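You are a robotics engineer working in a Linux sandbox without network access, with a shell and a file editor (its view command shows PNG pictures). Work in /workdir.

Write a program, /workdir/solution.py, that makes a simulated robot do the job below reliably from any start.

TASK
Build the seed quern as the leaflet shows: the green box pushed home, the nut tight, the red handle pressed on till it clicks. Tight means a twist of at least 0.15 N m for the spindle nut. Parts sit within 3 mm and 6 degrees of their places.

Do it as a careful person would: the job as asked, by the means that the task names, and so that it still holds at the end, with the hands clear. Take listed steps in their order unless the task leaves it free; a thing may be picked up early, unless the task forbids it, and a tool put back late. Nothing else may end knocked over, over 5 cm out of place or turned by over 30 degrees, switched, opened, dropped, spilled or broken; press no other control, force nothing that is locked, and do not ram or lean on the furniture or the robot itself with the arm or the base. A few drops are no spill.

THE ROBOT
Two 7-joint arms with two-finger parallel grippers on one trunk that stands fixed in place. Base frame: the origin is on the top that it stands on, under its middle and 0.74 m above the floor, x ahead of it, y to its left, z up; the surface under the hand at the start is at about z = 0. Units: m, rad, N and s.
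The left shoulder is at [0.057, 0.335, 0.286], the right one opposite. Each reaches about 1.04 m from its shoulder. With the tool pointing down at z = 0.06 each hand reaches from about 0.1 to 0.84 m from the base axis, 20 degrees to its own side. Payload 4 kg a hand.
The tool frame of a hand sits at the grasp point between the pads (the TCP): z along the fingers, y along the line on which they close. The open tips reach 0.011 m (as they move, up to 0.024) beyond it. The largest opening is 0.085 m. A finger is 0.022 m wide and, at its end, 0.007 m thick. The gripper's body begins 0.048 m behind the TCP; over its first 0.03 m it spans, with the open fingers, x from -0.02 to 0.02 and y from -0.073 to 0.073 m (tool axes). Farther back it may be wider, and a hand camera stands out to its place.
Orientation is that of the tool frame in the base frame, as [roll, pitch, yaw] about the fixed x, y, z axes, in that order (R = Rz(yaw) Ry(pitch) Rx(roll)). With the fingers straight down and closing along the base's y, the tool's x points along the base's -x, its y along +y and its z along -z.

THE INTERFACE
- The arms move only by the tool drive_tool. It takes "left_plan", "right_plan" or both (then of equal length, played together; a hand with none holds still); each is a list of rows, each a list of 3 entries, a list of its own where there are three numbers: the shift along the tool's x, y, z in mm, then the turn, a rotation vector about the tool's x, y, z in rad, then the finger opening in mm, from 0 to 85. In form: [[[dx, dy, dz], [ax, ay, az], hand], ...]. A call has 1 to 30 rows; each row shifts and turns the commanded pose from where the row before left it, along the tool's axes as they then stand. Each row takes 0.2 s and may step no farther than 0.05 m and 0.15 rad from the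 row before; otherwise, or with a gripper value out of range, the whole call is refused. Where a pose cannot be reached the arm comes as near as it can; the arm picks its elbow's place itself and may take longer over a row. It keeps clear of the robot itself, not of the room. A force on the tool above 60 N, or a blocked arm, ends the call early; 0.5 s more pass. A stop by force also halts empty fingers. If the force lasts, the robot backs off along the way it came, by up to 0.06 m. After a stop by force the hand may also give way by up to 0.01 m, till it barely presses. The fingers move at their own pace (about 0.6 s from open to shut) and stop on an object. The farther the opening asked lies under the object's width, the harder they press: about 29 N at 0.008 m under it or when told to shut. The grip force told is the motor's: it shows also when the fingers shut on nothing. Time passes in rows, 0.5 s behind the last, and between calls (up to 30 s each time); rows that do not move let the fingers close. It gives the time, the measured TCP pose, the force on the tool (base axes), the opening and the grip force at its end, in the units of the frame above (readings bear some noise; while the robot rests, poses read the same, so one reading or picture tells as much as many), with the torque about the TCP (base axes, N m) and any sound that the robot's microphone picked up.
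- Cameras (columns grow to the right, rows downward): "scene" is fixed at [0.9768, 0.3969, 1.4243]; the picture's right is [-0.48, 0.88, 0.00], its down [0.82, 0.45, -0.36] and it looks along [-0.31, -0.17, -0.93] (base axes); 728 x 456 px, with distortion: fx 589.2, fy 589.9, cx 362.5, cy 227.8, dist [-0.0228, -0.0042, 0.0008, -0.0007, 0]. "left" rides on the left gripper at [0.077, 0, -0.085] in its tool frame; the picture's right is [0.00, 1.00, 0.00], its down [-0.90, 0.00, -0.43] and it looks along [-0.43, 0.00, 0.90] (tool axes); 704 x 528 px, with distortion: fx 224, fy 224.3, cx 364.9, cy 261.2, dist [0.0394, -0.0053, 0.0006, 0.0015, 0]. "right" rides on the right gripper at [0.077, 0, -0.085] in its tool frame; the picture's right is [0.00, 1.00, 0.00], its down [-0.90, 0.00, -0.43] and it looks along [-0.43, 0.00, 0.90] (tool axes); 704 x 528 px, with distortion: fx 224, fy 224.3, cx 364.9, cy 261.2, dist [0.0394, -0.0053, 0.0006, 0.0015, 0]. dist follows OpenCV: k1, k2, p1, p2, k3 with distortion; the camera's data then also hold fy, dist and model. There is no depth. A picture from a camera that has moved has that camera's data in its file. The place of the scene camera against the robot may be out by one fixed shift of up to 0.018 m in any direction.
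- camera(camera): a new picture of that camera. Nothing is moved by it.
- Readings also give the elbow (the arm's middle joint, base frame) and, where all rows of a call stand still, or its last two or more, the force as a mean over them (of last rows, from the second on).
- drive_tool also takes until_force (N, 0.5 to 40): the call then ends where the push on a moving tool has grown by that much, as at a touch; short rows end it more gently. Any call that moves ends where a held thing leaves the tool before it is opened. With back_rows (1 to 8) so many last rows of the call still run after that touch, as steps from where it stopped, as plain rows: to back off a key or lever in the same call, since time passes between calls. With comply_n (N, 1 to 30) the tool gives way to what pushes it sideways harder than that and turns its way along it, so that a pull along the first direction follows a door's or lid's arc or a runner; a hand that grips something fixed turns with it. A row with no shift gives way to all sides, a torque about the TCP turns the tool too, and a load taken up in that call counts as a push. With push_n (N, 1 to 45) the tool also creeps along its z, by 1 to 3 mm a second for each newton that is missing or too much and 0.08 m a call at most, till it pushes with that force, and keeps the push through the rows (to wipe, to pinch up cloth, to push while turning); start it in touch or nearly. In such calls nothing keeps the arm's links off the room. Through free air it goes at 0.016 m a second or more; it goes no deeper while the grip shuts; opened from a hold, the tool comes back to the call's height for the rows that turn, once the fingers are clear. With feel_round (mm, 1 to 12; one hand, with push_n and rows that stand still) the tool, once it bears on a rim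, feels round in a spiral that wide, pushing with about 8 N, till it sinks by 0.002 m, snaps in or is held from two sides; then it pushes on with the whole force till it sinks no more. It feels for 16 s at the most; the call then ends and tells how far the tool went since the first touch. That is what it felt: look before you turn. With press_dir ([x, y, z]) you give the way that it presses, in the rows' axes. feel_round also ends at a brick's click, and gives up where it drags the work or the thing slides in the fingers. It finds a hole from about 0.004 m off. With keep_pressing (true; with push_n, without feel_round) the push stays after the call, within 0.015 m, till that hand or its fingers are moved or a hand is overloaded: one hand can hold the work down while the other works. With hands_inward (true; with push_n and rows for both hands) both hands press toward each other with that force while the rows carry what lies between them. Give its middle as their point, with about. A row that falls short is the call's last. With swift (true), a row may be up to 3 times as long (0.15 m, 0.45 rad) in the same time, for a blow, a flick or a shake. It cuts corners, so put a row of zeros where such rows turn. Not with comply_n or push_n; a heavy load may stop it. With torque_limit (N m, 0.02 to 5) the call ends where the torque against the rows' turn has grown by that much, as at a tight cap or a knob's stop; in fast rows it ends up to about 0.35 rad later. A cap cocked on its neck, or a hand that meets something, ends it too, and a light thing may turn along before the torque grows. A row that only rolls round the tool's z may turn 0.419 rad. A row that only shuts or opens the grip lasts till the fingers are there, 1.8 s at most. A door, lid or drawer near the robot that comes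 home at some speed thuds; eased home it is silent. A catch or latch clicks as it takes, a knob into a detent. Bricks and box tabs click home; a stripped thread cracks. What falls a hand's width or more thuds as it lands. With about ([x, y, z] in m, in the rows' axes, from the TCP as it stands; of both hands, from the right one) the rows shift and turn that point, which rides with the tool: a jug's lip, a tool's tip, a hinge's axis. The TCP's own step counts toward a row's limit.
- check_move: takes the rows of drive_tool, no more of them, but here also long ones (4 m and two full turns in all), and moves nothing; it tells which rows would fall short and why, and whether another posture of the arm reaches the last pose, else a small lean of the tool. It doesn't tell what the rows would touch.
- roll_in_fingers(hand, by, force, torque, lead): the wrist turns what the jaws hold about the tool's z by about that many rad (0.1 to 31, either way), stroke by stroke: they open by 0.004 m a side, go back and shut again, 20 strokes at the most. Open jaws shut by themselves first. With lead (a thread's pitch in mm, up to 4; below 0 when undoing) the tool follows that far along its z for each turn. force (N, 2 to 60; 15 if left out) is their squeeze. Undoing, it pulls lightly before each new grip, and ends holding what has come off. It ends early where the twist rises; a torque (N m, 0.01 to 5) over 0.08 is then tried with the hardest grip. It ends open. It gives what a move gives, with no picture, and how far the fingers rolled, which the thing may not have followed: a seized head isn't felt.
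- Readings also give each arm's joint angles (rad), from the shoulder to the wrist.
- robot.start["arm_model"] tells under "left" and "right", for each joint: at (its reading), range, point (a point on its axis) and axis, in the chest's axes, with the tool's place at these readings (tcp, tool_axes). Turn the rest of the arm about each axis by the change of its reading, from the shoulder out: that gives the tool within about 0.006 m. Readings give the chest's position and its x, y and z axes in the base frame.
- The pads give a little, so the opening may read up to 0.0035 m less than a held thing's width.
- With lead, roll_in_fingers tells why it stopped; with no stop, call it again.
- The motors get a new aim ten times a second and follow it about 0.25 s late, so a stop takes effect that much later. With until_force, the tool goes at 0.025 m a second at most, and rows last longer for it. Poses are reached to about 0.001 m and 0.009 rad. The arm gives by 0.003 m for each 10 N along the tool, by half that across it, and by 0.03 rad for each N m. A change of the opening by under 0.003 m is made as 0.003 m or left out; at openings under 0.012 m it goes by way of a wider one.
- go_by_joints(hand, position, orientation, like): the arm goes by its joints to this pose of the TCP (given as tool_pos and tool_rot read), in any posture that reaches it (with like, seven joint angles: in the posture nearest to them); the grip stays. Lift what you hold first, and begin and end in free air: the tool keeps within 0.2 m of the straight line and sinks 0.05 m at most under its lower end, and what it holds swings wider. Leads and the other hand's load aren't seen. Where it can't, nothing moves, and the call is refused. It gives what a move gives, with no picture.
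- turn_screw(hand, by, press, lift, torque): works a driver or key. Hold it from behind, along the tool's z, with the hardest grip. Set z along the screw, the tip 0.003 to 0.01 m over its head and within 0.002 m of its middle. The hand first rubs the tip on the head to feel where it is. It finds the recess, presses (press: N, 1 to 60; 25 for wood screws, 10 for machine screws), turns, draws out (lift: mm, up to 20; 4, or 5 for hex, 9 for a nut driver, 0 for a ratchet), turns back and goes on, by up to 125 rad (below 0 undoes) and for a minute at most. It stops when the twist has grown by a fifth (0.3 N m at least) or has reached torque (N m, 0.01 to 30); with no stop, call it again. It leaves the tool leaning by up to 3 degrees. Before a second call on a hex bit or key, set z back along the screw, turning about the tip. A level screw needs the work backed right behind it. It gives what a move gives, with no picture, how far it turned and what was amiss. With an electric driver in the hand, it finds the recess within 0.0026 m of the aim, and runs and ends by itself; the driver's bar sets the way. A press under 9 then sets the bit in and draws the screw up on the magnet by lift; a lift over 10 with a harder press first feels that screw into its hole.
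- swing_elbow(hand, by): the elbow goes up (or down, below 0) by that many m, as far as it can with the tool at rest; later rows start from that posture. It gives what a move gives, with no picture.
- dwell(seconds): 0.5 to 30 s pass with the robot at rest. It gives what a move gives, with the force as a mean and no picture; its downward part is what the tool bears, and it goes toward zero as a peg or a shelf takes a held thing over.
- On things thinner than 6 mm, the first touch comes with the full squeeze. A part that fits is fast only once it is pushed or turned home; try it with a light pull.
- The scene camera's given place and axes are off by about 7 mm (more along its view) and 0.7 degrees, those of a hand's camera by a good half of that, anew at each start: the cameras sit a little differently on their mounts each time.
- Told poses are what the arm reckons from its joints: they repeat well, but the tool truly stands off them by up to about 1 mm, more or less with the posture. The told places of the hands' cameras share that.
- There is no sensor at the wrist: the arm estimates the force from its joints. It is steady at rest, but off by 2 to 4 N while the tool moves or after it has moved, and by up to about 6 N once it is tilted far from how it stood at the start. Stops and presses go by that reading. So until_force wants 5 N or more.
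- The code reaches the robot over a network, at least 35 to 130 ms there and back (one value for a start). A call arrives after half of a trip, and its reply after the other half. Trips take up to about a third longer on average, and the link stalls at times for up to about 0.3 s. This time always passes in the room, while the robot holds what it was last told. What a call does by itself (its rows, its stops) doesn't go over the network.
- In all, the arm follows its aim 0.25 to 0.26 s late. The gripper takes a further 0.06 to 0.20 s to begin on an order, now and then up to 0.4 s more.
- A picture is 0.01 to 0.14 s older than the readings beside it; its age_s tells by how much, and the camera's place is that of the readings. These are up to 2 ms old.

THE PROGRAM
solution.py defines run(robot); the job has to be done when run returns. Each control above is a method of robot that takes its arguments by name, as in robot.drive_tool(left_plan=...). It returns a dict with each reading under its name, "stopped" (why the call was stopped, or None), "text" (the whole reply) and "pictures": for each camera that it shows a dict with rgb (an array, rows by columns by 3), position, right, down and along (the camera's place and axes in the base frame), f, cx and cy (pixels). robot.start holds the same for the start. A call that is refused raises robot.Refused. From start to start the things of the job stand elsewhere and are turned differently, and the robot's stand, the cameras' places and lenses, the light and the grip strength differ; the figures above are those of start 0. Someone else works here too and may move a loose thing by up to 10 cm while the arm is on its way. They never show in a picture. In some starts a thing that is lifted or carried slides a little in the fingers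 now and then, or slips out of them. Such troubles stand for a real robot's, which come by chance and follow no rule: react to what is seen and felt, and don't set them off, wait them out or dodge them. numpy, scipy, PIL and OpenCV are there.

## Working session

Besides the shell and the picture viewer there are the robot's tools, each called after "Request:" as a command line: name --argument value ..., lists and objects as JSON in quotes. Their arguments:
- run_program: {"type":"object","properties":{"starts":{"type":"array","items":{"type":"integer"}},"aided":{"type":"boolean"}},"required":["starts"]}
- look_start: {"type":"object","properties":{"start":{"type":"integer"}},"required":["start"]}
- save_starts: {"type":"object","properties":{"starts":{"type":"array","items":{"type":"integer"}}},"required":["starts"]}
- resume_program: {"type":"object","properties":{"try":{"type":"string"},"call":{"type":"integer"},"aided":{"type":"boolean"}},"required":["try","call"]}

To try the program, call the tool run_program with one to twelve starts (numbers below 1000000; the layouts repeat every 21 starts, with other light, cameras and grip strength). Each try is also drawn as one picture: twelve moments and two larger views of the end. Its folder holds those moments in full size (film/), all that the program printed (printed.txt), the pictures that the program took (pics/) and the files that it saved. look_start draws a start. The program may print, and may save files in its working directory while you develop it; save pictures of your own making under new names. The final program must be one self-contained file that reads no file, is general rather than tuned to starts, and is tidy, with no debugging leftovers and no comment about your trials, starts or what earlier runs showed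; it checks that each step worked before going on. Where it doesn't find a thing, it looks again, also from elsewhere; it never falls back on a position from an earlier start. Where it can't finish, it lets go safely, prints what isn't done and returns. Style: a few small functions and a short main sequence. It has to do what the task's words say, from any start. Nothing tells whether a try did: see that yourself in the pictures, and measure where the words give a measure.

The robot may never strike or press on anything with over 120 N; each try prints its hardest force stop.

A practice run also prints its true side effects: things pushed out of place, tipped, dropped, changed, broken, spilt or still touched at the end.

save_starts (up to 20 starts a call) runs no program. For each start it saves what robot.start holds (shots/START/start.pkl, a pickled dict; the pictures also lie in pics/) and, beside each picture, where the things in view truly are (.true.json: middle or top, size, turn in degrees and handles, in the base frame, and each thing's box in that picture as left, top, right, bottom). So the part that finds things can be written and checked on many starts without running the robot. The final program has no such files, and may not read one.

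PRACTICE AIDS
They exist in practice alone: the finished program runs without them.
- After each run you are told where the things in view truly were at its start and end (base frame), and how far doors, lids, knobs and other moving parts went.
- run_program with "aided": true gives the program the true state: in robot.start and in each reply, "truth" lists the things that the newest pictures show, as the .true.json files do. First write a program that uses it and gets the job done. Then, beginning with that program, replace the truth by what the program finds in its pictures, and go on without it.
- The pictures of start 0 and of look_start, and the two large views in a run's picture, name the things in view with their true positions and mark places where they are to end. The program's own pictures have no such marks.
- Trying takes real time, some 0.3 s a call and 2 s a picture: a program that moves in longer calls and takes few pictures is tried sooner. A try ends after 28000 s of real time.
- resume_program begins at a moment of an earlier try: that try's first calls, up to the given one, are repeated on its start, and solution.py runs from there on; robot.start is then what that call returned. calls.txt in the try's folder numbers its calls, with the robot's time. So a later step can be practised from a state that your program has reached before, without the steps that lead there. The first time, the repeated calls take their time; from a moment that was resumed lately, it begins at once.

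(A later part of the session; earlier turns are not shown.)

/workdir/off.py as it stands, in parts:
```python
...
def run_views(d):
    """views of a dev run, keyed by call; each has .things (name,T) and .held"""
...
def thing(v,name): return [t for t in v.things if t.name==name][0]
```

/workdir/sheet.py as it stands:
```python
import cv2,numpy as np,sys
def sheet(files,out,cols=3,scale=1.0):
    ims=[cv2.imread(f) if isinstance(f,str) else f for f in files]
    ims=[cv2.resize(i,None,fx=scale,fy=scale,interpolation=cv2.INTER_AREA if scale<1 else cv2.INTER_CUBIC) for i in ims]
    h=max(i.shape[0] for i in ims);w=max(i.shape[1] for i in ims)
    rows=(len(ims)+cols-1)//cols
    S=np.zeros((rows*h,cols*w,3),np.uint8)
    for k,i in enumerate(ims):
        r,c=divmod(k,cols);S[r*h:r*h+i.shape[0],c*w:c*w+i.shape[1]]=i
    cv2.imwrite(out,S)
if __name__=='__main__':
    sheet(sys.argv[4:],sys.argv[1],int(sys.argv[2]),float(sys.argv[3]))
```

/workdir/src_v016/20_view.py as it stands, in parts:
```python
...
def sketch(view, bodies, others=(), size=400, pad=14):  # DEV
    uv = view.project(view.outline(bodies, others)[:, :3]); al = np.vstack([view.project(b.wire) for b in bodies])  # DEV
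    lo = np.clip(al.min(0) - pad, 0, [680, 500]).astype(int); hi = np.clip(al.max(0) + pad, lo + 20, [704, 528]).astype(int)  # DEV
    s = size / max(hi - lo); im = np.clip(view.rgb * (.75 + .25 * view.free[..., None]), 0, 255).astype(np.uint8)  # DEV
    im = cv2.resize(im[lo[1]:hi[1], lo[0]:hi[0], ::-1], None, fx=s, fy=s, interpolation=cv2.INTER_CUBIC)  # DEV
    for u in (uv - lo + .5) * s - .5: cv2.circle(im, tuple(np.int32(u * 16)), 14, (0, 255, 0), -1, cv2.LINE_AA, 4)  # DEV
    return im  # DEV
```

```bash
cd /workdir && grep -v -E "held|quern 0|above|pin |rolled|slid " runs/018_start58/log.txt | cut -c1-190 | sed -n '20,125p'
```

```text
134/38 examined [0.69,0.69] <pillar [401.7, -179.3, 9.4] yaw -3.4 tilt 0.0> moved [-0.4,0.5,0.0]
134/38 grasp right <tool [402.0, -179.0, 72.0] yaw -153 lean 0> width 22 opening 46 cost 3.1
137/40 take right 0.66 [0.1,0.1,-0.2]
151/51 lowered [0.7,0.1,0.1] [-0.4, -0.5, 4.1]
154/54 confirm pillar 0.69 [0.3,0.4,0.2] [-0.0,0.0,-0.0]
154/54 STEP pillar
154/54 grasp right <tool [663.0, -233.0, 72.0] yaw -174 lean 0> width 22 opening 46 cost 4.2
161/58 examined [0.73,0.69] <pillar [663.6, -234.3, 9.4] yaw 0.1 tilt 0.0> moved [0.4,-0.9,-0.0]
161/58 neighbour <nut [625.3, -49.4, 9.4] yaw -1.9 tilt 0.0> 0.69 [-0.9,0.5,-2.8]
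161/58 grasp right <tool [664.0, -234.0, 72.0] yaw -174 lean 0> width 22 opening 46 cost 4.1
164/60 take right 0.68 [-0.1,0.1,0.1]
180/71 lowered [0.5,0.1,-0.2] [0.0, -0.1, 1.6]
183/74 confirm pillar 0.68 [0.2,0.1,-0.1] [-0.0,0.0,0.0]
183/74 STEP pillar
183/74 grasp right <tool [687.0, -386.0, 62.0] yaw 175 lean 0> width 22 opening 46 cost 4.2
191/78 examined [0.7,0.66] <pillar [686.1, -385.2, 0.2] yaw 2.1 tilt 0.0> moved [-0.8,0.5,0.4]
191/78 neighbour <pillar [597.8, -464.0, 7.1] yaw -1.7 tilt 0.0> 0.7 [-1.1,1.8,2.4]
191/78 grasp right <tool [686.0, -385.0, 62.0] yaw 176 lean 0> width 22 opening 46 cost 4.2
194/80 take right 0.65 [0.1,-0.0,-0.0]
211/91 lowered [-0.5,-0.4,-0.4] [0.0, 0.0, 2.2]
214/94 confirm pillar 0.68 [0.6,-0.3,-0.1] [0.0,0.0,0.0]
214/94 STEP pillar
214/94 grasp right <tool [597.0, -462.0, 72.0] yaw 170 lean 0> width 22 opening 46 cost 4.2
221/98 examined [0.61,0.65] <pillar [596.6, -461.7, 9.5] yaw -3.8 tilt 0.0> moved [-0.0,0.6,-0.1]
221/98 grasp right <tool [597.0, -462.0, 72.0] yaw 170 lean 0> width 22 opening 46 cost 4.2
224/100 take right 0.67 [0.2,0.1,-0.2]
242/111 lowered [0.5,-0.2,-0.3] [-1.3, -0.7, 2.6]
245/114 confirm pillar 0.7 [0.7,-0.4,-0.1] [0.0,0.0,0.0]
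245/114 STEP deck
245/114 grasp right <tool [459.0, -394.0, 64.0] yaw 143 lean 0> width 14 opening 38 cost 4.0
252/118 examined [0.75,0.76] <deck [459.2, -393.2, 9.2] yaw 5.1 tilt 0.0> moved [0.1,1.0,0.1]
252/118 grasp right <tool [459.0, -393.0, 64.0] yaw 167 lean 0> width 14 opening 38 cost 4.0
255/120 take right 0.75 [-0.1,-0.2,-0.0]
263/125 TROUBLE the deck slipped out of the fingers
329/155 spotted 0.76 <deck [459.4, -392.1, 9.5] yaw 4.5 tilt 0.0>
362/159 examined [0.75,0.77] <deck [459.2, -392.0, 9.2] yaw 4.6 tilt 0.0> moved [-0.2,0.1,-0.3]
362/159 neighbour <nut [624.4, -48.9, 6.6] yaw -2.3 tilt 0.0> 0.76 [0.9,-1.0,2.8]
362/159 neighbour <handle [673.7, 169.2, 19.0] yaw -123.2 tilt 90.2> 0.47 [3.0,0.0,-2.0]
362/159 STEP deck
362/159 grasp right <tool [460.0, -392.0, 64.0] yaw 142 lean 0> width 14 opening 38 cost 4.0
368/163 examined [0.75,0.75] <deck [459.1, -392.1, 9.5] yaw 4.6 tilt 0.0> moved [-1.0,0.1,-0.0]
368/163 grasp right <tool [459.0, -392.0, 64.0] yaw 155 lean 0> width 14 opening 38 cost 4.0
372/165 take right 0.75 [-0.0,-0.3,-0.2]
380/170 ODD {'heard': 'thud'}
380/170 TROUBLE the deck slipped out of the fingers
437/199 spotted 0.77 <deck [458.3, -364.0, 9.1] yaw 12.8 tilt 0.0>
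471/203 examined [0.76,0.77] <deck [458.1, -363.9, 9.2] yaw 12.8 tilt 0.0> moved [-0.2,0.1,0.1]
471/203 STEP deck
471/203 grasp right <tool [458.0, -364.0, 64.0] yaw 163 lean 0> width 14 opening 38 cost 3.9
477/207 examined [0.77,0.76] <deck [458.1, -364.0, 9.3] yaw 12.8 tilt 0.0> moved [-0.2,0.1,0.1]
477/207 grasp right <tool [458.0, -364.0, 64.0] yaw 175 lean 0> width 14 opening 38 cost 3.9
480/209 take right 0.75 [0.2,0.2,-0.0]
497/220 lowered [0.3,-0.2,0.4] [0.0, -0.4, 0.6]
500/223 TROUBLE the quern is not where it was
542/245 STEP deck
552/249 examined [0.74,0.75] <deck [489.8, -53.2, 81.1] yaw 89.8 tilt 0.0> moved [0.8,-0.1,0.6]
552/249 STEP box
552/249 grasp left <tool [504.0, 134.0, 47.0] yaw 180 lean 0> width 4 opening 28 cost 8.9
562/254 examined [0.67,0.66] <box [445.9, 108.0, 8.8] yaw 89.5 tilt 0.0> moved [0.4,0.9,0.1]
562/254 way round box [40.0,-3.0]
562/254 grasp left <tool [504.0, 134.0, 47.0] yaw 179 lean 0> width 4 opening 28 cost 8.9
566/256 take left 0.67 [-0.5,-0.7,0.7]
612/279 box 0.52 [0.3,19.0,-1.3] [-0.2,0.2,-0.4]
625/283 pushed True [0.11,0.37,1.1] [4.6, 0.2, -0.3]
630/286 box 0.49 [0.4,76.0,0.1] [-0.0,-0.0,-0.0]
630/286 STEP bed stone
630/286 grasp left <tool [408.0, 248.0, 62.0] yaw 164 lean 0> width 26 opening 50 cost 3.5
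641/291 examined [0.63,0.74] <bed stone [407.8, 247.8, 9.6] yaw 1.8 tilt 0.0> moved [-0.1,0.3,-0.5]
641/291 grasp left <tool [408.0, 248.0, 62.0] yaw 164 lean 0> width 26 opening 50 cost 3.5
644/293 take left 0.58 [-0.1,-0.2,-0.0]
652/298 ODD {'heard': 'thud'}
652/298 TROUBLE the bed stone slipped out of the fingers
719/328 spotted 0.68 <bed stone [428.6, 122.0, 10.1] yaw -1.2 tilt 0.0>
732/332 examined [0.6,0.73] <bed stone [428.2, 122.0, 9.5] yaw 0.1 tilt 0.0> moved [-0.4,-0.0,-0.6]
732/332 STEP bed stone
732/332 grasp left <tool [429.0, 121.0, 62.0] yaw 151 lean 0> width 26 opening 50 cost 3.7
738/336 examined [0.72,0.59] <bed stone [428.3, 122.0, 9.5] yaw 2.0 tilt 0.0> moved [-0.4,0.7,-0.2]
738/336 grasp left <tool [428.0, 122.0, 61.0] yaw 152 lean 0> width 26 opening 50 cost 3.7
741/338 take left 0.59 [0.2,0.1,-0.1]
760/349 lowered [0.0,-0.2,0.5] [-2.5, 0.3, -0.1]
762/352 confirm bed stone 0.65 [0.1,-0.0,0.9] [0.0,0.0,-0.0]
762/352 STEP runner
762/352 grasp left <tool [565.0, 310.0, 54.0] yaw 178 lean 0> width 48 opening 72 cost 4.1
770/356 examined [0.78,0.75] <runner [564.5, 310.4, 9.5] yaw 124.0 tilt 0.0> moved [-0.1,0.0,-0.6]
770/356 grasp left <tool [564.0, 310.0, 53.0] yaw 178 lean 0> width 48 opening 72 cost 4.0
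774/358 take left 0.73 [-0.0,-0.4,-0.2]
793/369 lowered [0.7,0.3,-0.1] [0.1, -0.9, -5.8]
796/372 confirm runner 0.76 [0.5,0.5,-0.2] [0.0,-0.0,-0.6]
796/372 STEP nut
796/372 grasp right <tool [625.0, -50.0, 36.0] yaw -152 lean 0> width 30 opening 54 cost 4.2
807/377 examined [0.67,0.66] <nut [625.8, -50.1, 9.2] yaw -1.5 tilt 0.0> moved [0.7,-0.3,-0.0]
807/377 grasp right <tool [626.0, -50.0, 36.0] yaw -152 lean 0> width 30 opening 54 cost 4.2
811/379 take right 0.63 [-0.1,-0.1,-0.2]
829/391 short right stopped in row 5 (right hand): the force on the tool changed by as muc [-0.3,0.3,-2.1] [-0.2,0.0,-0.3] [0.124, 0.73, -0.805, 1.45, 0.546, 1.192, 1.21]
829/391 lowered [0.5,0.0,1.1] [0.2, -0.7, 1.6]
1002/407 confirm nut 0.67 [-0.2,0.3,-0.3] [-0.0,-0.0,0.0]
1002/407 STEP hopper
1002/407 grasp left <tool [698.0, 67.0, 52.0] yaw 180 lean 0> width 68 opening 85 cost 7.8
1013/412 examined [0.73,0.73] <hopper [687.8, 66.4, 7.4] yaw 12.7 tilt 14.4> moved [0.3,-0.6,0.6]
1013/412 grasp left <tool [699.0, 66.0, 53.0] yaw 179 lean 0> width 68 opening 85 cost 7.7
1017/414 take left 0.7 [-0.0,-0.0,-0.5]
1024/419 ODD {'heard': 'thud'}
1024/419 TROUBLE the hopper slipped out of the fingers
1092/449 spotted 0.13 <hopper [541.1, -29.1, 128.6] yaw 0.2 tilt 16.0>
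1108/454 examined [0.11,0.03] <hopper [535.1, -29.8, 129.1] yaw 0.2 tilt 18.7> moved [-5.2,0.0,0.2]
1169/480 spotted 0.19 <hopper [690.8, 517.1, 3.7] yaw 5.4 tilt 0.0>
```

View /workdir/runs/018_start58/film.png

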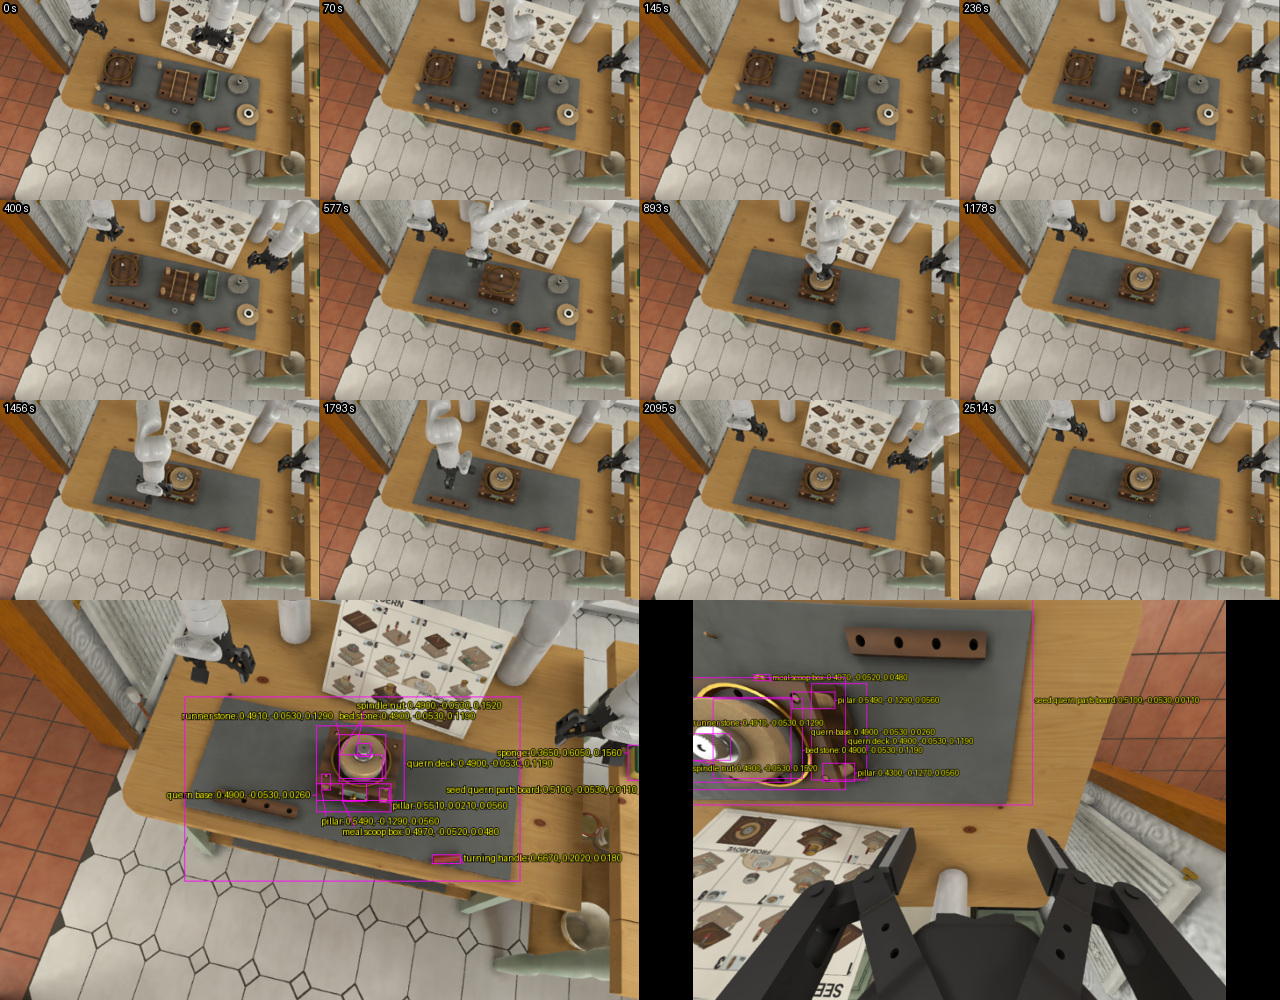

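```bash
cd /workdir && for p in "58 122 125" "58 168 170" "58 296 298" "58 416 419" "56 141 144" "56 190 193" "56 271 273" "47 370 373"; do set -- $p; echo "== $1"; awk -v a=$2 -v b=$3 '$1>=a && $1<=b && $2!="camera"' runs/018_start$1/replies.txt | sed -E 's/\| (joint angles|elbow|moment|tool_rot)[^|]*//g' | cut -c1-330; done
```

```text
== 58
122 drive_tool {'right_plan': 1} t: 259.6 | tool_pos: [0.4588,-0.3934,0.0631] | ft_force: [-0.1,-0.8,0.9] | mean force: [0.48,-0.9,0.87] | finger_gap: 0.0139 | grasp_force: 42.3 
123 drive_tool {'right_plan': 4} t: 261.0 | tool_pos: [0.4591,-0.3928,0.0933] | ft_force: [-1.0,-1.3,-4.3] | finger_gap: 0.0139 | grasp_force: 42.2 
125 drive_tool {'right_plan': 17} t: 262.9 | tool_pos: [0.4604,-0.3749,0.1617] | ft_force: [-0.5,-2.0,-0.1] | finger_gap: 0.0035 | grasp_force: 0.1 | stopped in row 4 (right hand): the held thing left the tool; the commanded pose is now the measured one
== 58
168 drive_tool {'right_plan': 5} t: 377.7 | tool_pos: [0.4583,-0.3924,0.0943] | ft_force: [0.3,-0.9,-4.4] | finger_gap: 0.0139 | grasp_force: 41.1 
170 drive_tool {'right_plan': 17} t: 380.0 | tool_pos: [0.4588,-0.3191,0.1647] | ft_force: [-0.4,-1.9,-0.2] | finger_gap: 0.0035 | grasp_force: 0.0 | heard: thud | stopped in row 7 (right hand): the held thing left the tool; the commanded pose is now the measured one
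== 58
296 drive_tool {'left_plan': 5} t: 649.4 | tool_pos: [0.4073,0.2471,0.092] | ft_force: [-0.8,-1.6,-7.5] | finger_gap: 0.0261 | grasp_force: 40.7 
298 drive_tool {'left_plan': 17} t: 652.5 | tool_pos: [0.4347,0.0848,0.2093] | ft_force: [-0.8,0.5,-1.8] | finger_gap: 0.0165 | grasp_force: 0.1 | heard: thud | stopped in row 11 (left hand): the held thing left the tool; the commanded pose is now the measured one
== 58
416 drive_tool {'left_plan': 1} t: 1020.7 | tool_pos: [0.6985,0.0664,0.0528] | ft_force: [-0.1,0.6,0.5] | mean force: [-0.1,0.51,-0.13] | finger_gap: 0.0676 | grasp_force: 36.4 
417 drive_tool {'left_plan': 5} t: 1022.3 | tool_pos: [0.6986,0.0659,0.083] | ft_force: [0.2,0.8,-1.5] | finger_gap: 0.0676 | grasp_force: 35.9 
419 drive_tool {'left_plan': 21} t: 1024.3 | tool_pos: [0.6983,0.0662,0.1882] | ft_force: [-0.7,0.8,-1.5] | finger_gap: 0.058 | grasp_force: 0.1 | heard: thud | stopped in row 5 (left hand): the held thing left the tool; the commanded pose is now the measured one
== 56
142 drive_tool {'left_plan': 7, 'until_force': 8} t: 293.4 | tool_pos: [0.4989,0.2353,0.0472] | ft_force: [1.1,1.1,0.0] | finger_gap: 0.0276 | grasp_force: 0.1 
143 drive_tool {'left_plan': 1} t: 294.7 | tool_pos: [0.4988,0.2354,0.0473] | ft_force: [1.0,1.1,0.1] | mean force: [1.39,1.15,0.14] | finger_gap: 0.0038 | grasp_force: 35.5 
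144 drive_tool {'left_plan': 5} t: 296.4 | tool_pos: [0.4995,0.2351,0.0772] | ft_force: [1.2,1.5,-3.5] | finger_gap: 0.0 | grasp_force: 31.0 | stopped in row 5 (left hand): the held thing left the tool; the commanded pose is now the measured one
== 56
191 drive_tool {'left_plan': 18} t: 421.3 | tool_pos: [0.4251,0.2249,0.1294] | ft_force: [2.3,0.7,-1.9] | mean force: [2.37,0.54,-2.32] | finger_gap: 0.0038 | grasp_force: 35.0 
193 drive_tool {'left_plan': 26} t: 424.3 | tool_pos: [0.5114,0.181,0.2393] | ft_force: [-0.7,1.3,-1.8] | finger_gap: 0.0 | grasp_force: 31.2 | heard: thud | stopped in row 10 (left hand): the held thing left the tool; the commanded pose is now the measured one
== 56
271 drive_tool {'left_plan': 4} t: 611.0 | tool_pos: [0.4049,0.3907,0.0917] | ft_force: [0.9,-1.2,-9.7] | finger_gap: 0.0252 | grasp_force: 35.4 
273 drive_tool {'left_plan': 18} t: 613.9 | tool_pos: [0.4248,0.2246,0.2036] | ft_force: [1.5,2.6,-3.9] | finger_gap: 0.0161 | grasp_force: 0.0 | heard: thud | stopped in row 11 (left hand): the held thing left the tool; the commanded pose is now the measured one
== 47
370 drive_tool {'left_plan': 1} t: 830.6 | tool_pos: [0.6339,0.1818,0.0368] | ft_force: [0.8,-0.3,2.8] | mean force: [0.66,-0.35,2.79] | finger_gap: 0.0172 | grasp_force: 41.6 
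371 drive_tool {'left_plan': 5} t: 832.1 | tool_pos: [0.6342,0.1814,0.0669] | ft_force: [1.7,-1.6,1.3] | finger_gap: 0.0172 | grasp_force: 41.6 
373 drive_tool {'left_plan': 30} t: 835.4 | tool_pos: [0.6038,0.1504,0.2071] | ft_force: [1.2,-0.5,0.7] | finger_gap: 0.0071 | grasp_force: 0.1 | heard: thud | stopped in row 12 (left hand): the held thing left the tool; the commanded pose is now the measured one
```

```bash
cd /workdir && sh_() { awk -F/ -v a=$2 -v b=$3 '{split($2,c," "); if (c[1]>=a && c[1]<=b) print}' runs/018_start$1/log.txt | cut -c1-230; echo; }; sh_ 55 219 227; sh_ 62 221 229; sh_ 47 296 330; sh_ 58 218 223;  sh_ 59 84 92; sh_ 59 128 136; grep -h -E "short.*None" runs/018_start58/log.txt | cut -c1-200; awk '$1==227' runs/018_start55/replies.txt | cut -c1-520;  awk '$1==229' runs/018_start62/replies.txt | cut -c1-520
```

```text
420/220 quern 0.77 [-0.4,-0.3,0.1] -0.04
420/220 confirm bed stone 0.7 [0.4,0.0,0.5] [-0.0,0.0,-0.0]
420/220 STEP runner
420/220 grasp left <tool [555.0, 260.0, 53.0] yaw 116 lean 0> width 48 opening 72 cost 6.0
428/224 examined [0.81,0.77] <runner [554.1, 259.5, 9.4] yaw -0.7 tilt 0.0> moved [-0.5,-0.6,0.3]
428/224 pin 0.54 0.0 0.07
428/224 grasp left <tool [554.0, 260.0, 53.0] yaw 89 lean 0> width 48 opening 62 cost 6.0
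434/226 take left 0.76 [-0.2,-0.0,-0.0]
436/227 short left stopped in row 5 (left hand): the force on the tool changed by as much [-0.0,-0.2,-3.4] [0.6,-0.2,-0.1] [-0.365, 0.953, -0.897, 1.635, 0.874, 0.99, 0.745]
436/227 TROUBLE the fingers met something on their way to the runner

442/222 quern 0.77 [0.1,-0.1,0.1] 0.02
442/222 confirm bed stone 0.65 [-0.1,0.2,0.5] [0.0,0.0,0.0]
442/222 STEP runner
442/222 grasp left <tool [530.0, 380.0, 53.0] yaw 109 lean 0> width 48 opening 62 cost 5.3
450/226 examined [0.81,0.76] <runner [530.4, 379.6, 9.4] yaw 31.4 tilt 0.0> moved [0.1,-0.2,0.2]
450/226 pin 0.46 0.0 0.05
450/226 grasp left <tool [530.0, 380.0, 53.0] yaw 109 lean 0> width 48 opening 62 cost 5.3
456/228 take left 0.77 [-0.3,-0.0,0.0]
458/229 short left stopped in row 5 (left hand): the force on the tool changed by as much [-0.9,-0.0,-3.1] [0.7,-0.0,-0.2] [-0.675, 0.958, -0.983, 1.735, 0.956, 0.993, 0.543]
458/229 TROUBLE the fingers met something on their way to the runner

696/297 held hopper 0.46 [0.46,0.47,0.2,0.11,0.29,0.43,0.42,0.22] [-0.01,-0.04,-0.02] free [-0.76,-0.36,1.68] [0.2,-0.1,0.0] gap 66.4
696/297 quern 0.78 [0.1,-0.0,-0.0] -0.03
698/298 above [0.1,0.2,31.3] tilt 0.23
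700/299 short left stopped in row 9 (left hand): the force on the tool changed by as much [0.1,0.0,-15.6] [0.1,-0.1,0.2] [0.527, 0.635, -0.185, 1.349, 0.115, 1.169, -0.009]
700/299 lowered [0.1,0.1,14.6] [0.5, -0.4, 4.0]
704/302 held hopper 0.39 [0.39,0.39,0.17,0.02,0.32,0.41,0.34,0.08] [-0.0,0.02,-0.03] free [-1.46,-2.16,-0.26] [0.0,-6.1,-0.1] gap 66.4
704/302 quern 0.76 [0.2,0.2,-0.3] 0.02
706/305 held hopper 0.46 [0.46,0.47,0.19,0.12,0.32,0.43,0.41,0.21] [-0.01,-0.07,-0.02] free [-0.47,-0.34,1.38] [0.2,0.3,-0.0] gap 66.4
706/305 quern 0.78 [-0.1,-0.1,0.0] -0.04
708/306 above [-0.3,0.2,30.9] tilt 0.13
711/307 short left stopped in row 9 (left hand): the force on the tool changed by as much [-0.0,-0.2,-16.1] [-0.0,-0.1,-0.1] [0.522, 0.635, -0.185, 1.349, 0.112, 1.169, -0.009]
711/307 lowered [0.1,0.3,15.1] [1.1, -0.3, 3.8]
712/308 park hopper <hopper [479.0, 192.9, 9.0] yaw -13.9 tilt 0.0>
716/310 held hopper 0.42 [0.43,0.43,0.2,0.14,0.42,0.47,0.57,0.11] [0.01,0.08,-0.02] free [-0.57,-2.98,-0.63] [0.4,2.1,-0.6] gap 66.4
716/310 SLID
718/311 above [0.9,0.2,8.6] tilt 0.25
720/312 short left stopped in row 5 (left hand): the force on the tool changed by as much [0.3,-0.6,-4.0] [-0.3,0.3,0.2] [0.25, 0.674, -0.082, 1.808, 0.052, 0.693, 0.007]
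720/312 lowered [0.8,0.2,3.0] [1.0, 0.0, 2.1]
723/314 TROUBLE the hopper does not go onto its place

494/218 held deck 0.74 [0.74,0.74,0.44,0.42,0.31,0.37,0.6,0.23] [0.02,-0.01,-0.0] free [0.04,-0.0,-0.0] [0.0,-0.1,0.0] gap 13.9
494/218 quern 0.69 [0.0,0.0,-0.1] -0.0
495/219 above [0.1,-0.2,14.2] tilt 0.12
497/220 lowered [0.3,-0.2,0.4] [0.0, -0.4, 0.6]
500/223 quern 0.0 [0.0,0.0,0.0] 0.0
500/223 TROUBLE the quern is not where it was

196/84 take right 0.62 [0.0,-0.3,0.2]
202/88 held pillar 0.34 [0.51,0.52,0.46,0.46,0.36,0.39,0.29,0.12] [0.03,-0.19,0.02] free [-0.31,-0.19,3.01] [-0.0,0.5,0.0] gap 21.8
202/88 SLID
206/90 held pillar 0.53 [0.53,0.37,0.36,0.15,0.3,0.45,0.53,0.2] [-0.01,0.04,0.0] free [-0.07,0.03,0.07] [-0.0,0.0,0.0] gap 21.8
206/90 quern 0.75 [0.9,0.8,0.4] -0.01

271/130 quern 0.76 [-0.1,-0.0,0.3] 0.08
271/130 confirm pillar 0.61 [0.1,0.1,0.1] [0.0,-0.0,-0.0]
271/130 STEP deck
271/130 grasp right <tool [451.0, -234.0, 63.0] yaw -164 lean 0> width 14 opening 38 cost 3.9
280/135 examined [0.08,0.06] <deck [457.2, -230.2, 4.2] yaw 83.2 tilt 0.0> moved [6.5,4.2,-4.3]
280/135 TROUBLE the deck is not where it was

1182/483 short left None [6.0,8.7,-5.8] [1.1,0.3,0.7] [-0.532, 1.094, -0.806, 0.859, 0.721, 1.391, 0.518]
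1183/484 short left None [-6.1,-8.6,6.1] [-0.8,-0.2,-0.5] [-0.518, 1.068, -0.805, 0.742, 0.688, 1.511, 0.576]
2241/916 short left None [5.7,6.4,-3.9] [0.7,-0.1,0.6] [-0.396, 1.012, -0.365, 0.857, 0.328, 1.309, 0.693]
2242/917 short left None [-4.3,-7.2,4.3] [-0.6,-0.1,-0.5] [-0.405, 0.998, -0.4, 0.74, 0.34, 1.45, 0.71]
227 drive_tool {'left_plan': 5, 'until_force': 8} t: 436.0 | tool_pos: [0.5541,0.2595,0.0567] | tool_rot: [-3.131,0.004,-1.581] | ft_force: [-3.1,0.6,1.7] | moment: [-0.19,-0.25,0.06] | finger_gap: 0.0621 | grasp_force: 0.1 | joint angles: [-0.365,0.953,-0.897,1.635,0.874,0.99,0.745] | elbow: [0.375,0.4581,0.5339] | stopped in row 5 (left hand): the force on the tool changed by as much as was asked; the commanded pose now lies on the row's line,as far along as the tool got
229 drive_tool {'left_plan': 5, 'until_force': 8} t: 458.2 | tool_pos: [0.5298,0.3805,0.0564] | tool_rot: [-3.129,0.0,-1.229] | ft_force: [-0.3,0.6,0.7] | moment: [-0.19,0.03,0.28] | finger_gap: 0.0623 | grasp_force: 0.1 | joint angles: [-0.675,0.958,-0.983,1.735,0.956,0.993,0.543] | elbow: [0.321,0.5501,0.532] | stopped in row 5 (left hand): the force on the tool changed by as much as was asked; the commanded pose now lies on the row's line,as far along as the tool got
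```

```bash
cd /workdir && python3 - <<'E'
from off import *
ims=[]
V=run_views('018_start55'); v=V[226]; r=thing(v,'runner')
print(V.calls[-5:])
ims.append(sketch(v,[r],[],420,40))
V=run_views('018_start62'); v=V[228]; r=thing(v,'runner'); ims.append(sketch(v,[r],[],420,40))
V=run_views('018_start47')
for c in (297,305):
    v=V[c]; ims.append(sketch(v,[v.held],[],420,40))
V=run_views('018_start58'); v=V[223]; ims.append(cv2.resize(cv2.imread(v.file),None,fx=.6,fy=.6))
V=run_views('018_start59'); v=V[135]; ims.append(cv2.resize(cv2.imread(v.file),None,fx=.6,fy=.6))
for i,m in enumerate(ims): cv2.imwrite(f'v/a{i}.png',m)
E
python3 sheet.py v/s.png 3 1 v/a[0-5].png; grep -E "examined.*deck|spotted.*deck" runs/018_start59/log.txt
```

```text
[348, 355, 358, 369, 371]
93/33 spotted 0.78 <deck [450.8, -234.4, 8.5] yaw 82.3 tilt 0.0>
280/135 examined [0.08,0.06] <deck [457.2, -230.2, 4.2] yaw 83.2 tilt 0.0> moved [6.5,4.2,-4.3]
346/165 spotted 0.81 <deck [487.2, -192.4, 8.3] yaw 81.2 tilt 0.0>
379/169 examined [0.8,0.79] <deck [487.5, -192.6, 8.2] yaw 81.2 tilt 0.0> moved [0.3,-0.2,-0.0]
385/173 examined [0.78,0.79] <deck [487.6, -192.6, 8.2] yaw 81.3 tilt 0.0> moved [0.2,0.1,-0.3]
```

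View /workdir/v/s.png

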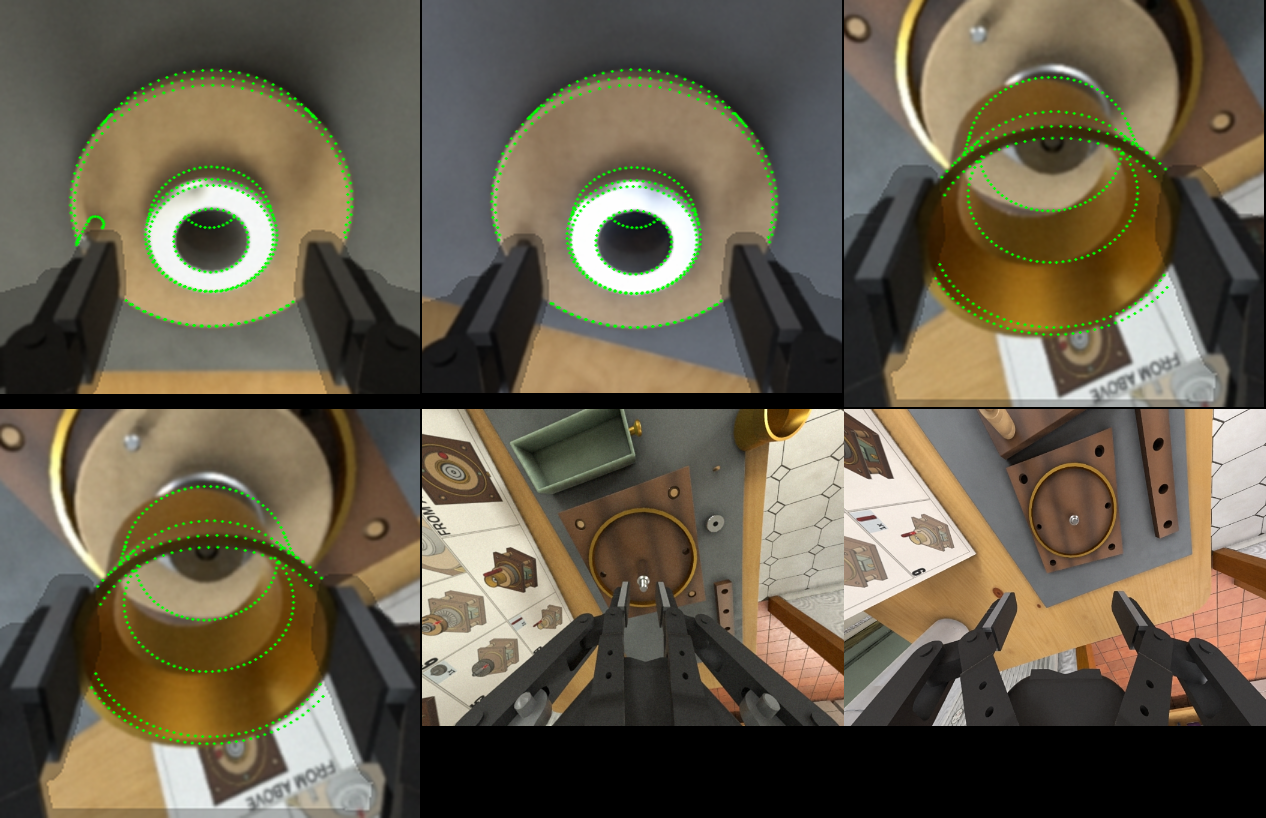

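View /workdir/v/s.png

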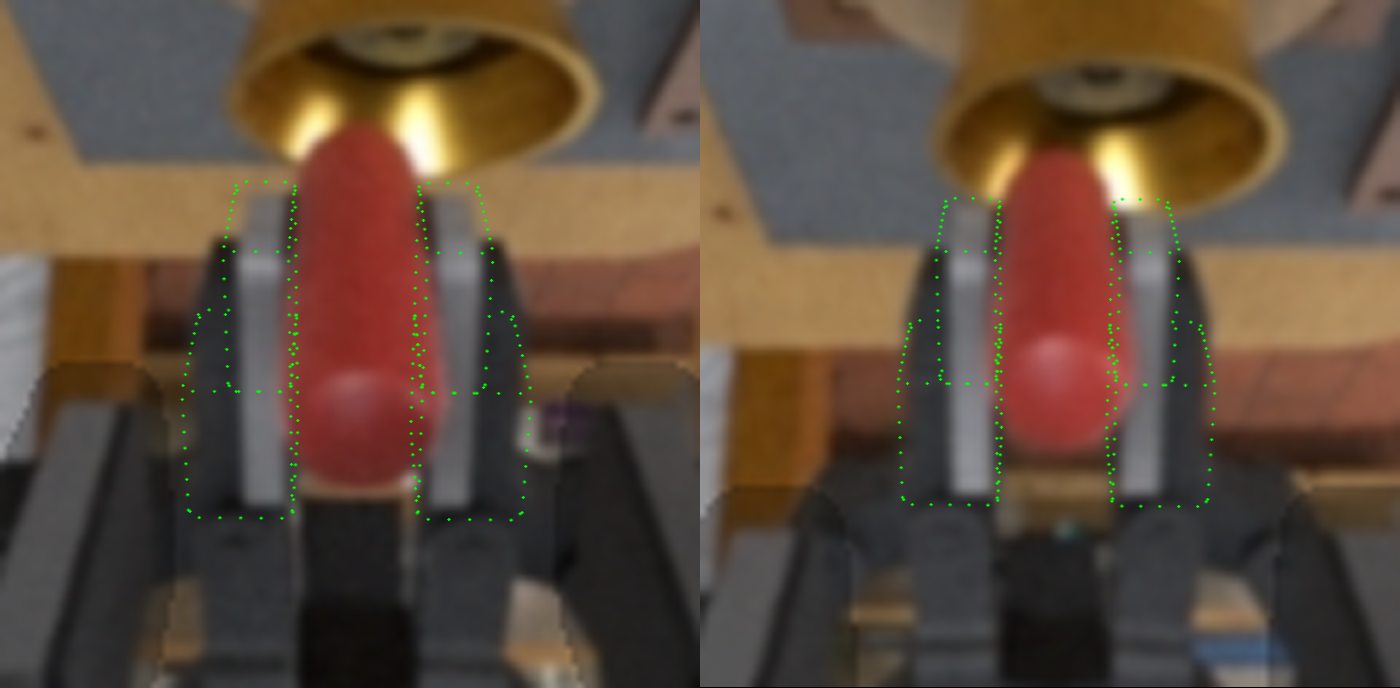

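```bash
cd /workdir && cp -r src src_v018 && grep -n "\.rgb\|\.free\|\.image\|grain" src/*.py dry.py | grep -v "^src/20_view.py.*def" | cut -c1-170; cat dry.py | head -90
```

```text
src/20_view.py:21:        self.rgb = cv2.GaussianBlur(picture["rgb"].astype(np.float32), (0, 0), 0.6)
src/20_view.py:22:        self.image = 2 * self.rgb - self.rgb.mean(2, keepdims=True)  # stronger colours tell wood from wood
src/20_view.py:23:        self.free = np.zeros(self.image.shape[:2], np.float32)
src/20_view.py:24:        self.free[4:-4, 4:-4] = 1
src/20_view.py:48:            cv2.fillConvexPoly(self.free, hull, 0)
src/20_view.py:49:            cv2.polylines(self.free, [hull], True, 0, 5)
src/20_view.py:54:        dx, dy = (cv2.Scharr(self.image, -1, *order) / 32 for order in ((1, 0), (0, 1)))
src/20_view.py:63:        edges = edges[sample(self.free, self.project(edges[:, :3])) > 0.99]
src/20_view.py:82:        return (sample(self.grain, pixels) * np.c_[x * x - y * y, 2 * x * y]).sum(-1)
src/20_view.py:89:        colours = sum(sample(self.image, across + k * beside, cv2.INTER_CUBIC) for k in (-1, 0, 1)) / 3
src/20_view.py:164:    s = size / max(hi - lo); im = np.clip(view.rgb * (.75 + .25 * view.free[..., None]), 0, 255).astype(np.uint8)  # DEV
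src/30_find.py:37:    logs = np.log(view.rgb + 4)
src/30_find.py:39:    seen = sample(logs, pixels)[sample(view.free, pixels) > 0.99]
src/30_find.py:63:            weight = sample(view.free, pixels) * np.minimum(400 / norm(points - view.eye, axis=2), 1.5) ** 2
src/30_find.py:130:    seeing = [view for view in views if sample(view.free, view.project(point[None]))[0] > 0.99]
src/30_find.py:194:            core, rim = (sample(view.rgb, view.project(points))[..., 0] for points in (carry(handle.T, cores), face.wire))
# dry run: fake kinematic robot, vision stubbed by the true world.  python3 dry.py [-v] layouts...
from off import *
import off,copy,traceback
G=off.__dict__
WORLD=pickle.load(open('/workdir/world.pkl','rb'))
class Refused(Exception): pass
class Fake:
    Refused=Refused
    def __init__(s,things):
        s.things=things;s.tool={a:tool_at((450,380*g,290),180) for a,g in(('left',1),('right',-1))};s.gap={'left':85,'right':85};s.held={'left':None,'right':None}
        s.tw={'left':0,'right':0};s.n=0;s.lastn=0;s.t=0;s.worst=[];s.maxtw=0;s.start=s.reply();s.start['pictures']={a:dict(position=[0,0,0],right=[1,0,0],down=[0,1,0],along=[0,0,1]) for a in s.tool}
    def easy(s,a,p): g=1 if a=='left' else -1;return 180*g+1.1*bearing(p-np.array([58,335*g,286]))
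    def reply(s,text=''):
        r=dict(stopped=None,text=text,t=s.t)
        for a,T in s.tool.items():
            r[a+'_tool_pos']=(T[:3,3]/1e3).tolist();r[a+'_tool_rot']=Rotation.from_matrix(T[:3,:3]).as_euler('xyz').tolist();r[a+'_finger_gap']=s.gap[a]/1e3
            r[a+'_joint angles']=[0]*6+[-np.radians(s.tw[a])*(1 if a=='left' else -1)];r[a+'_ft_force']=[0,0,0];r[a+'_mean force']=[0,0,0];r[a+'_moment']=[0,0,0]
        DEV['t']=s.t;DEV['calls']=s.n
        return r
    def put(s,a,T):
        s.tool[a]=T;p,yaw,lean=split_tool(T);s.tw[a]+=wrap(yaw-s.easy(a,p)-s.tw[a]);s.maxtw=max(s.maxtw,abs(s.tw[a]))
        if abs(s.tw[a])>172: s.note('twist',a,s.tw[a])
        arm=[x for x in DEV['bench'].arms if x.side==a][0]
        if not arm.reaches(T): s.note('reach',a,0)
        hand=[Body(gripper(round(s.gap[a])),T,'hand')];o='left' if a=='right' else 'right'
        h=s.held[a]
        if h: h[0].T=T@h[1]
        for th in s.things+[TABLE,Body(gripper(round(s.gap[o])),s.tool[o],'otherhand')]:
            if h and th is h[0]: continue
            if th.name=='box' and s.gap[a]==0 and s.n>s.lastn-1 and clearance(hand,[th],5)<0: th.T=th.T@shift(y=-clearance(hand,[th],5)+.1)
            c=clearance(hand,[th],5)
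            if c<.8 and not(th.name=='board' and c>.3) and s.gap[a]>0 or c<-1.5: s.note('hand',th.name,c)
            if h and th.name!='otherhand':
                c=clearance([h[0]],[th],5)
                if c<-2.2 and (h[0].name,th.name) not in(('pillar','base'),('deck','pillar'),('handle','runner')): s.note(h[0].name,th.name,c)
    def note(s,a,b,c):
        if not any(w[1:3]==(a,b) and w[0]>s.n-3 for w in s.worst): s.worst.append((s.n,a,b,round(float(c),1)));log('!!',a,b,round(c,1))
    def drive_tool(s,left_plan=None,right_plan=None,**o):
        a='left' if left_plan else 'right';rows=left_plan or right_plan;s.n+=1;assert len(rows)<=30
        for d,w,op in rows:
            if norm(d)>50 or norm(w)>.15 or not 0<=op<=85: raise Refused(f'row {d} {w} {op}')
            T=s.tool[a]@pose(d,np.degrees(w));s.t+=max(.2,norm(d)/25*('until_force' in o))
            if op>s.gap[a]:
                h=s.held[a];s.held[a]=None;s.gap[a]=op
                if h and h[0].wire[:,2].min()<12: h[0].T=set_level(h[0])
            elif op<s.gap[a]-.5 and not s.held[a]:
                s.gap[a],s.held[a]=s.close(a,T,op)
            s.put(a,T)
        s.t+=.6
        r=s.reply();r['heard']='snap'*('push_n' in o);return r
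    def close(s,a,T,op):
        for g in np.arange(s.gap[a],op,-.5):
            tip=fingertip(g);P=carry(T,[(x,y*g/2,z) for x in np.arange(-11,12,1) for y in(-1,1) for z in np.arange(tip-20,tip+.1,1)])
            for th in s.things:
                if th.name not in('board','leaflet','base') and th.distance(P).min()<0: return g,(th,inv(T)@th.T)
        return op,None
    def go_by_joints(s,hand,position,orientation,like):
        s.n+=1;s.t+=7;T=pose(np.array(position)*1e3);T[:3,:3]=Rotation.from_euler('xyz',orientation).as_matrix();s.tw[hand]=0;s.put(hand,T);return s.reply()
    def roll_in_fingers(s,hand,**o):
        s.n+=1;s.t+=40;nut=[t for t in s.things if t.name=='nut'][0];deck=[t for t in s.things if t.name=='deck'][0]
        dz=deck.T[2,3]+65-nut.T[2,3];nut.T=shift(z=dz)@nut.T;s.held[hand]=None;s.gap[hand]=38;s.put(hand,shift(z=dz)@s.tool[hand]);r=s.reply('the twist rose');r['stopped']='torque asked for';return r
    def dwell(s,seconds): s.t+=seconds;return s.reply()
class FView:
    def __init__(s,arm): s.arm=arm;s.tool=arm.tool.copy();arm.robot.t+=.3
    def hide(s,*a): pass
def world(n):
    th=[Body(SHAPES[k],T.copy(),k) for k,T in WORLD[n]]
    for t in th:
        if t.name in('board','base') or (t.name!='leaflet' and angle_between(t.T[:3,2],UP)<4): t.T=pose((*t.T[:2,3],0 if t.name=='board' or t.T[2,3]<4 else 9),(0,0,bearing(t.T[:,0])))
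    return th
def dry(things):
    R=Fake(things)
    def fsurvey(bench,*a):
        c=[t.at(t.T.copy()) for t in things];board=c[0]
        bench.board=board
        for t in c[2:]: p=[p for p in bench.those('lost') if p.name==t.name][0];p.T=t.T;p.state='built' if t.name=='base' else 'loose'
        bench.ground=[TABLE,Body(Shape(board.shape.pieces[0]),board.T)];bench.fixed=[c[1],Body(Shape(*board.shape.pieces[1:]),board.T,'rack')]
    G.update(ATTEMPTS=1,survey=fsurvey,settle=lambda b,*a,**k:b.at(b.T),refine=lambda b,*a,**k:b.at(b.T),nudge=lambda b,v:(1,b),align=lambda *a,**k:np.eye(4),support=lambda *a:.8,marks=lambda *a:np.full(200,.8),
        right_way_round=lambda b,*a:b,by_its_pin=lambda b,*a:b,bore_shows=lambda *a:0,dev_start=lambda r:r,dev_end=lambda:0,show=lambda *a:0,nearest_views=lambda v,*a:v)
    Arm.look=lambda s:FView(s)
    def flog(*a):
        line=f"{DEV['t']:.0f}/{DEV['calls']} "+" ".join(map(fmt,a));DEV['lines'].append(line)
        if VERB and a[0] not in('held','quern','above','lowered','confirm','examined','at grasp','offered'): print(line[:170])
    G['log']=flog;globals()['log']=flog;DEV['lines']=[]
    try: G['run'](R)
    except Exception: print(traceback.format_exc()[-900:])
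    return R
VERB='-v' in sys.argv
if __name__=='__main__':
    for n in [int(a) for a in sys.argv[1:] if a!='-v'] or range(21):
```

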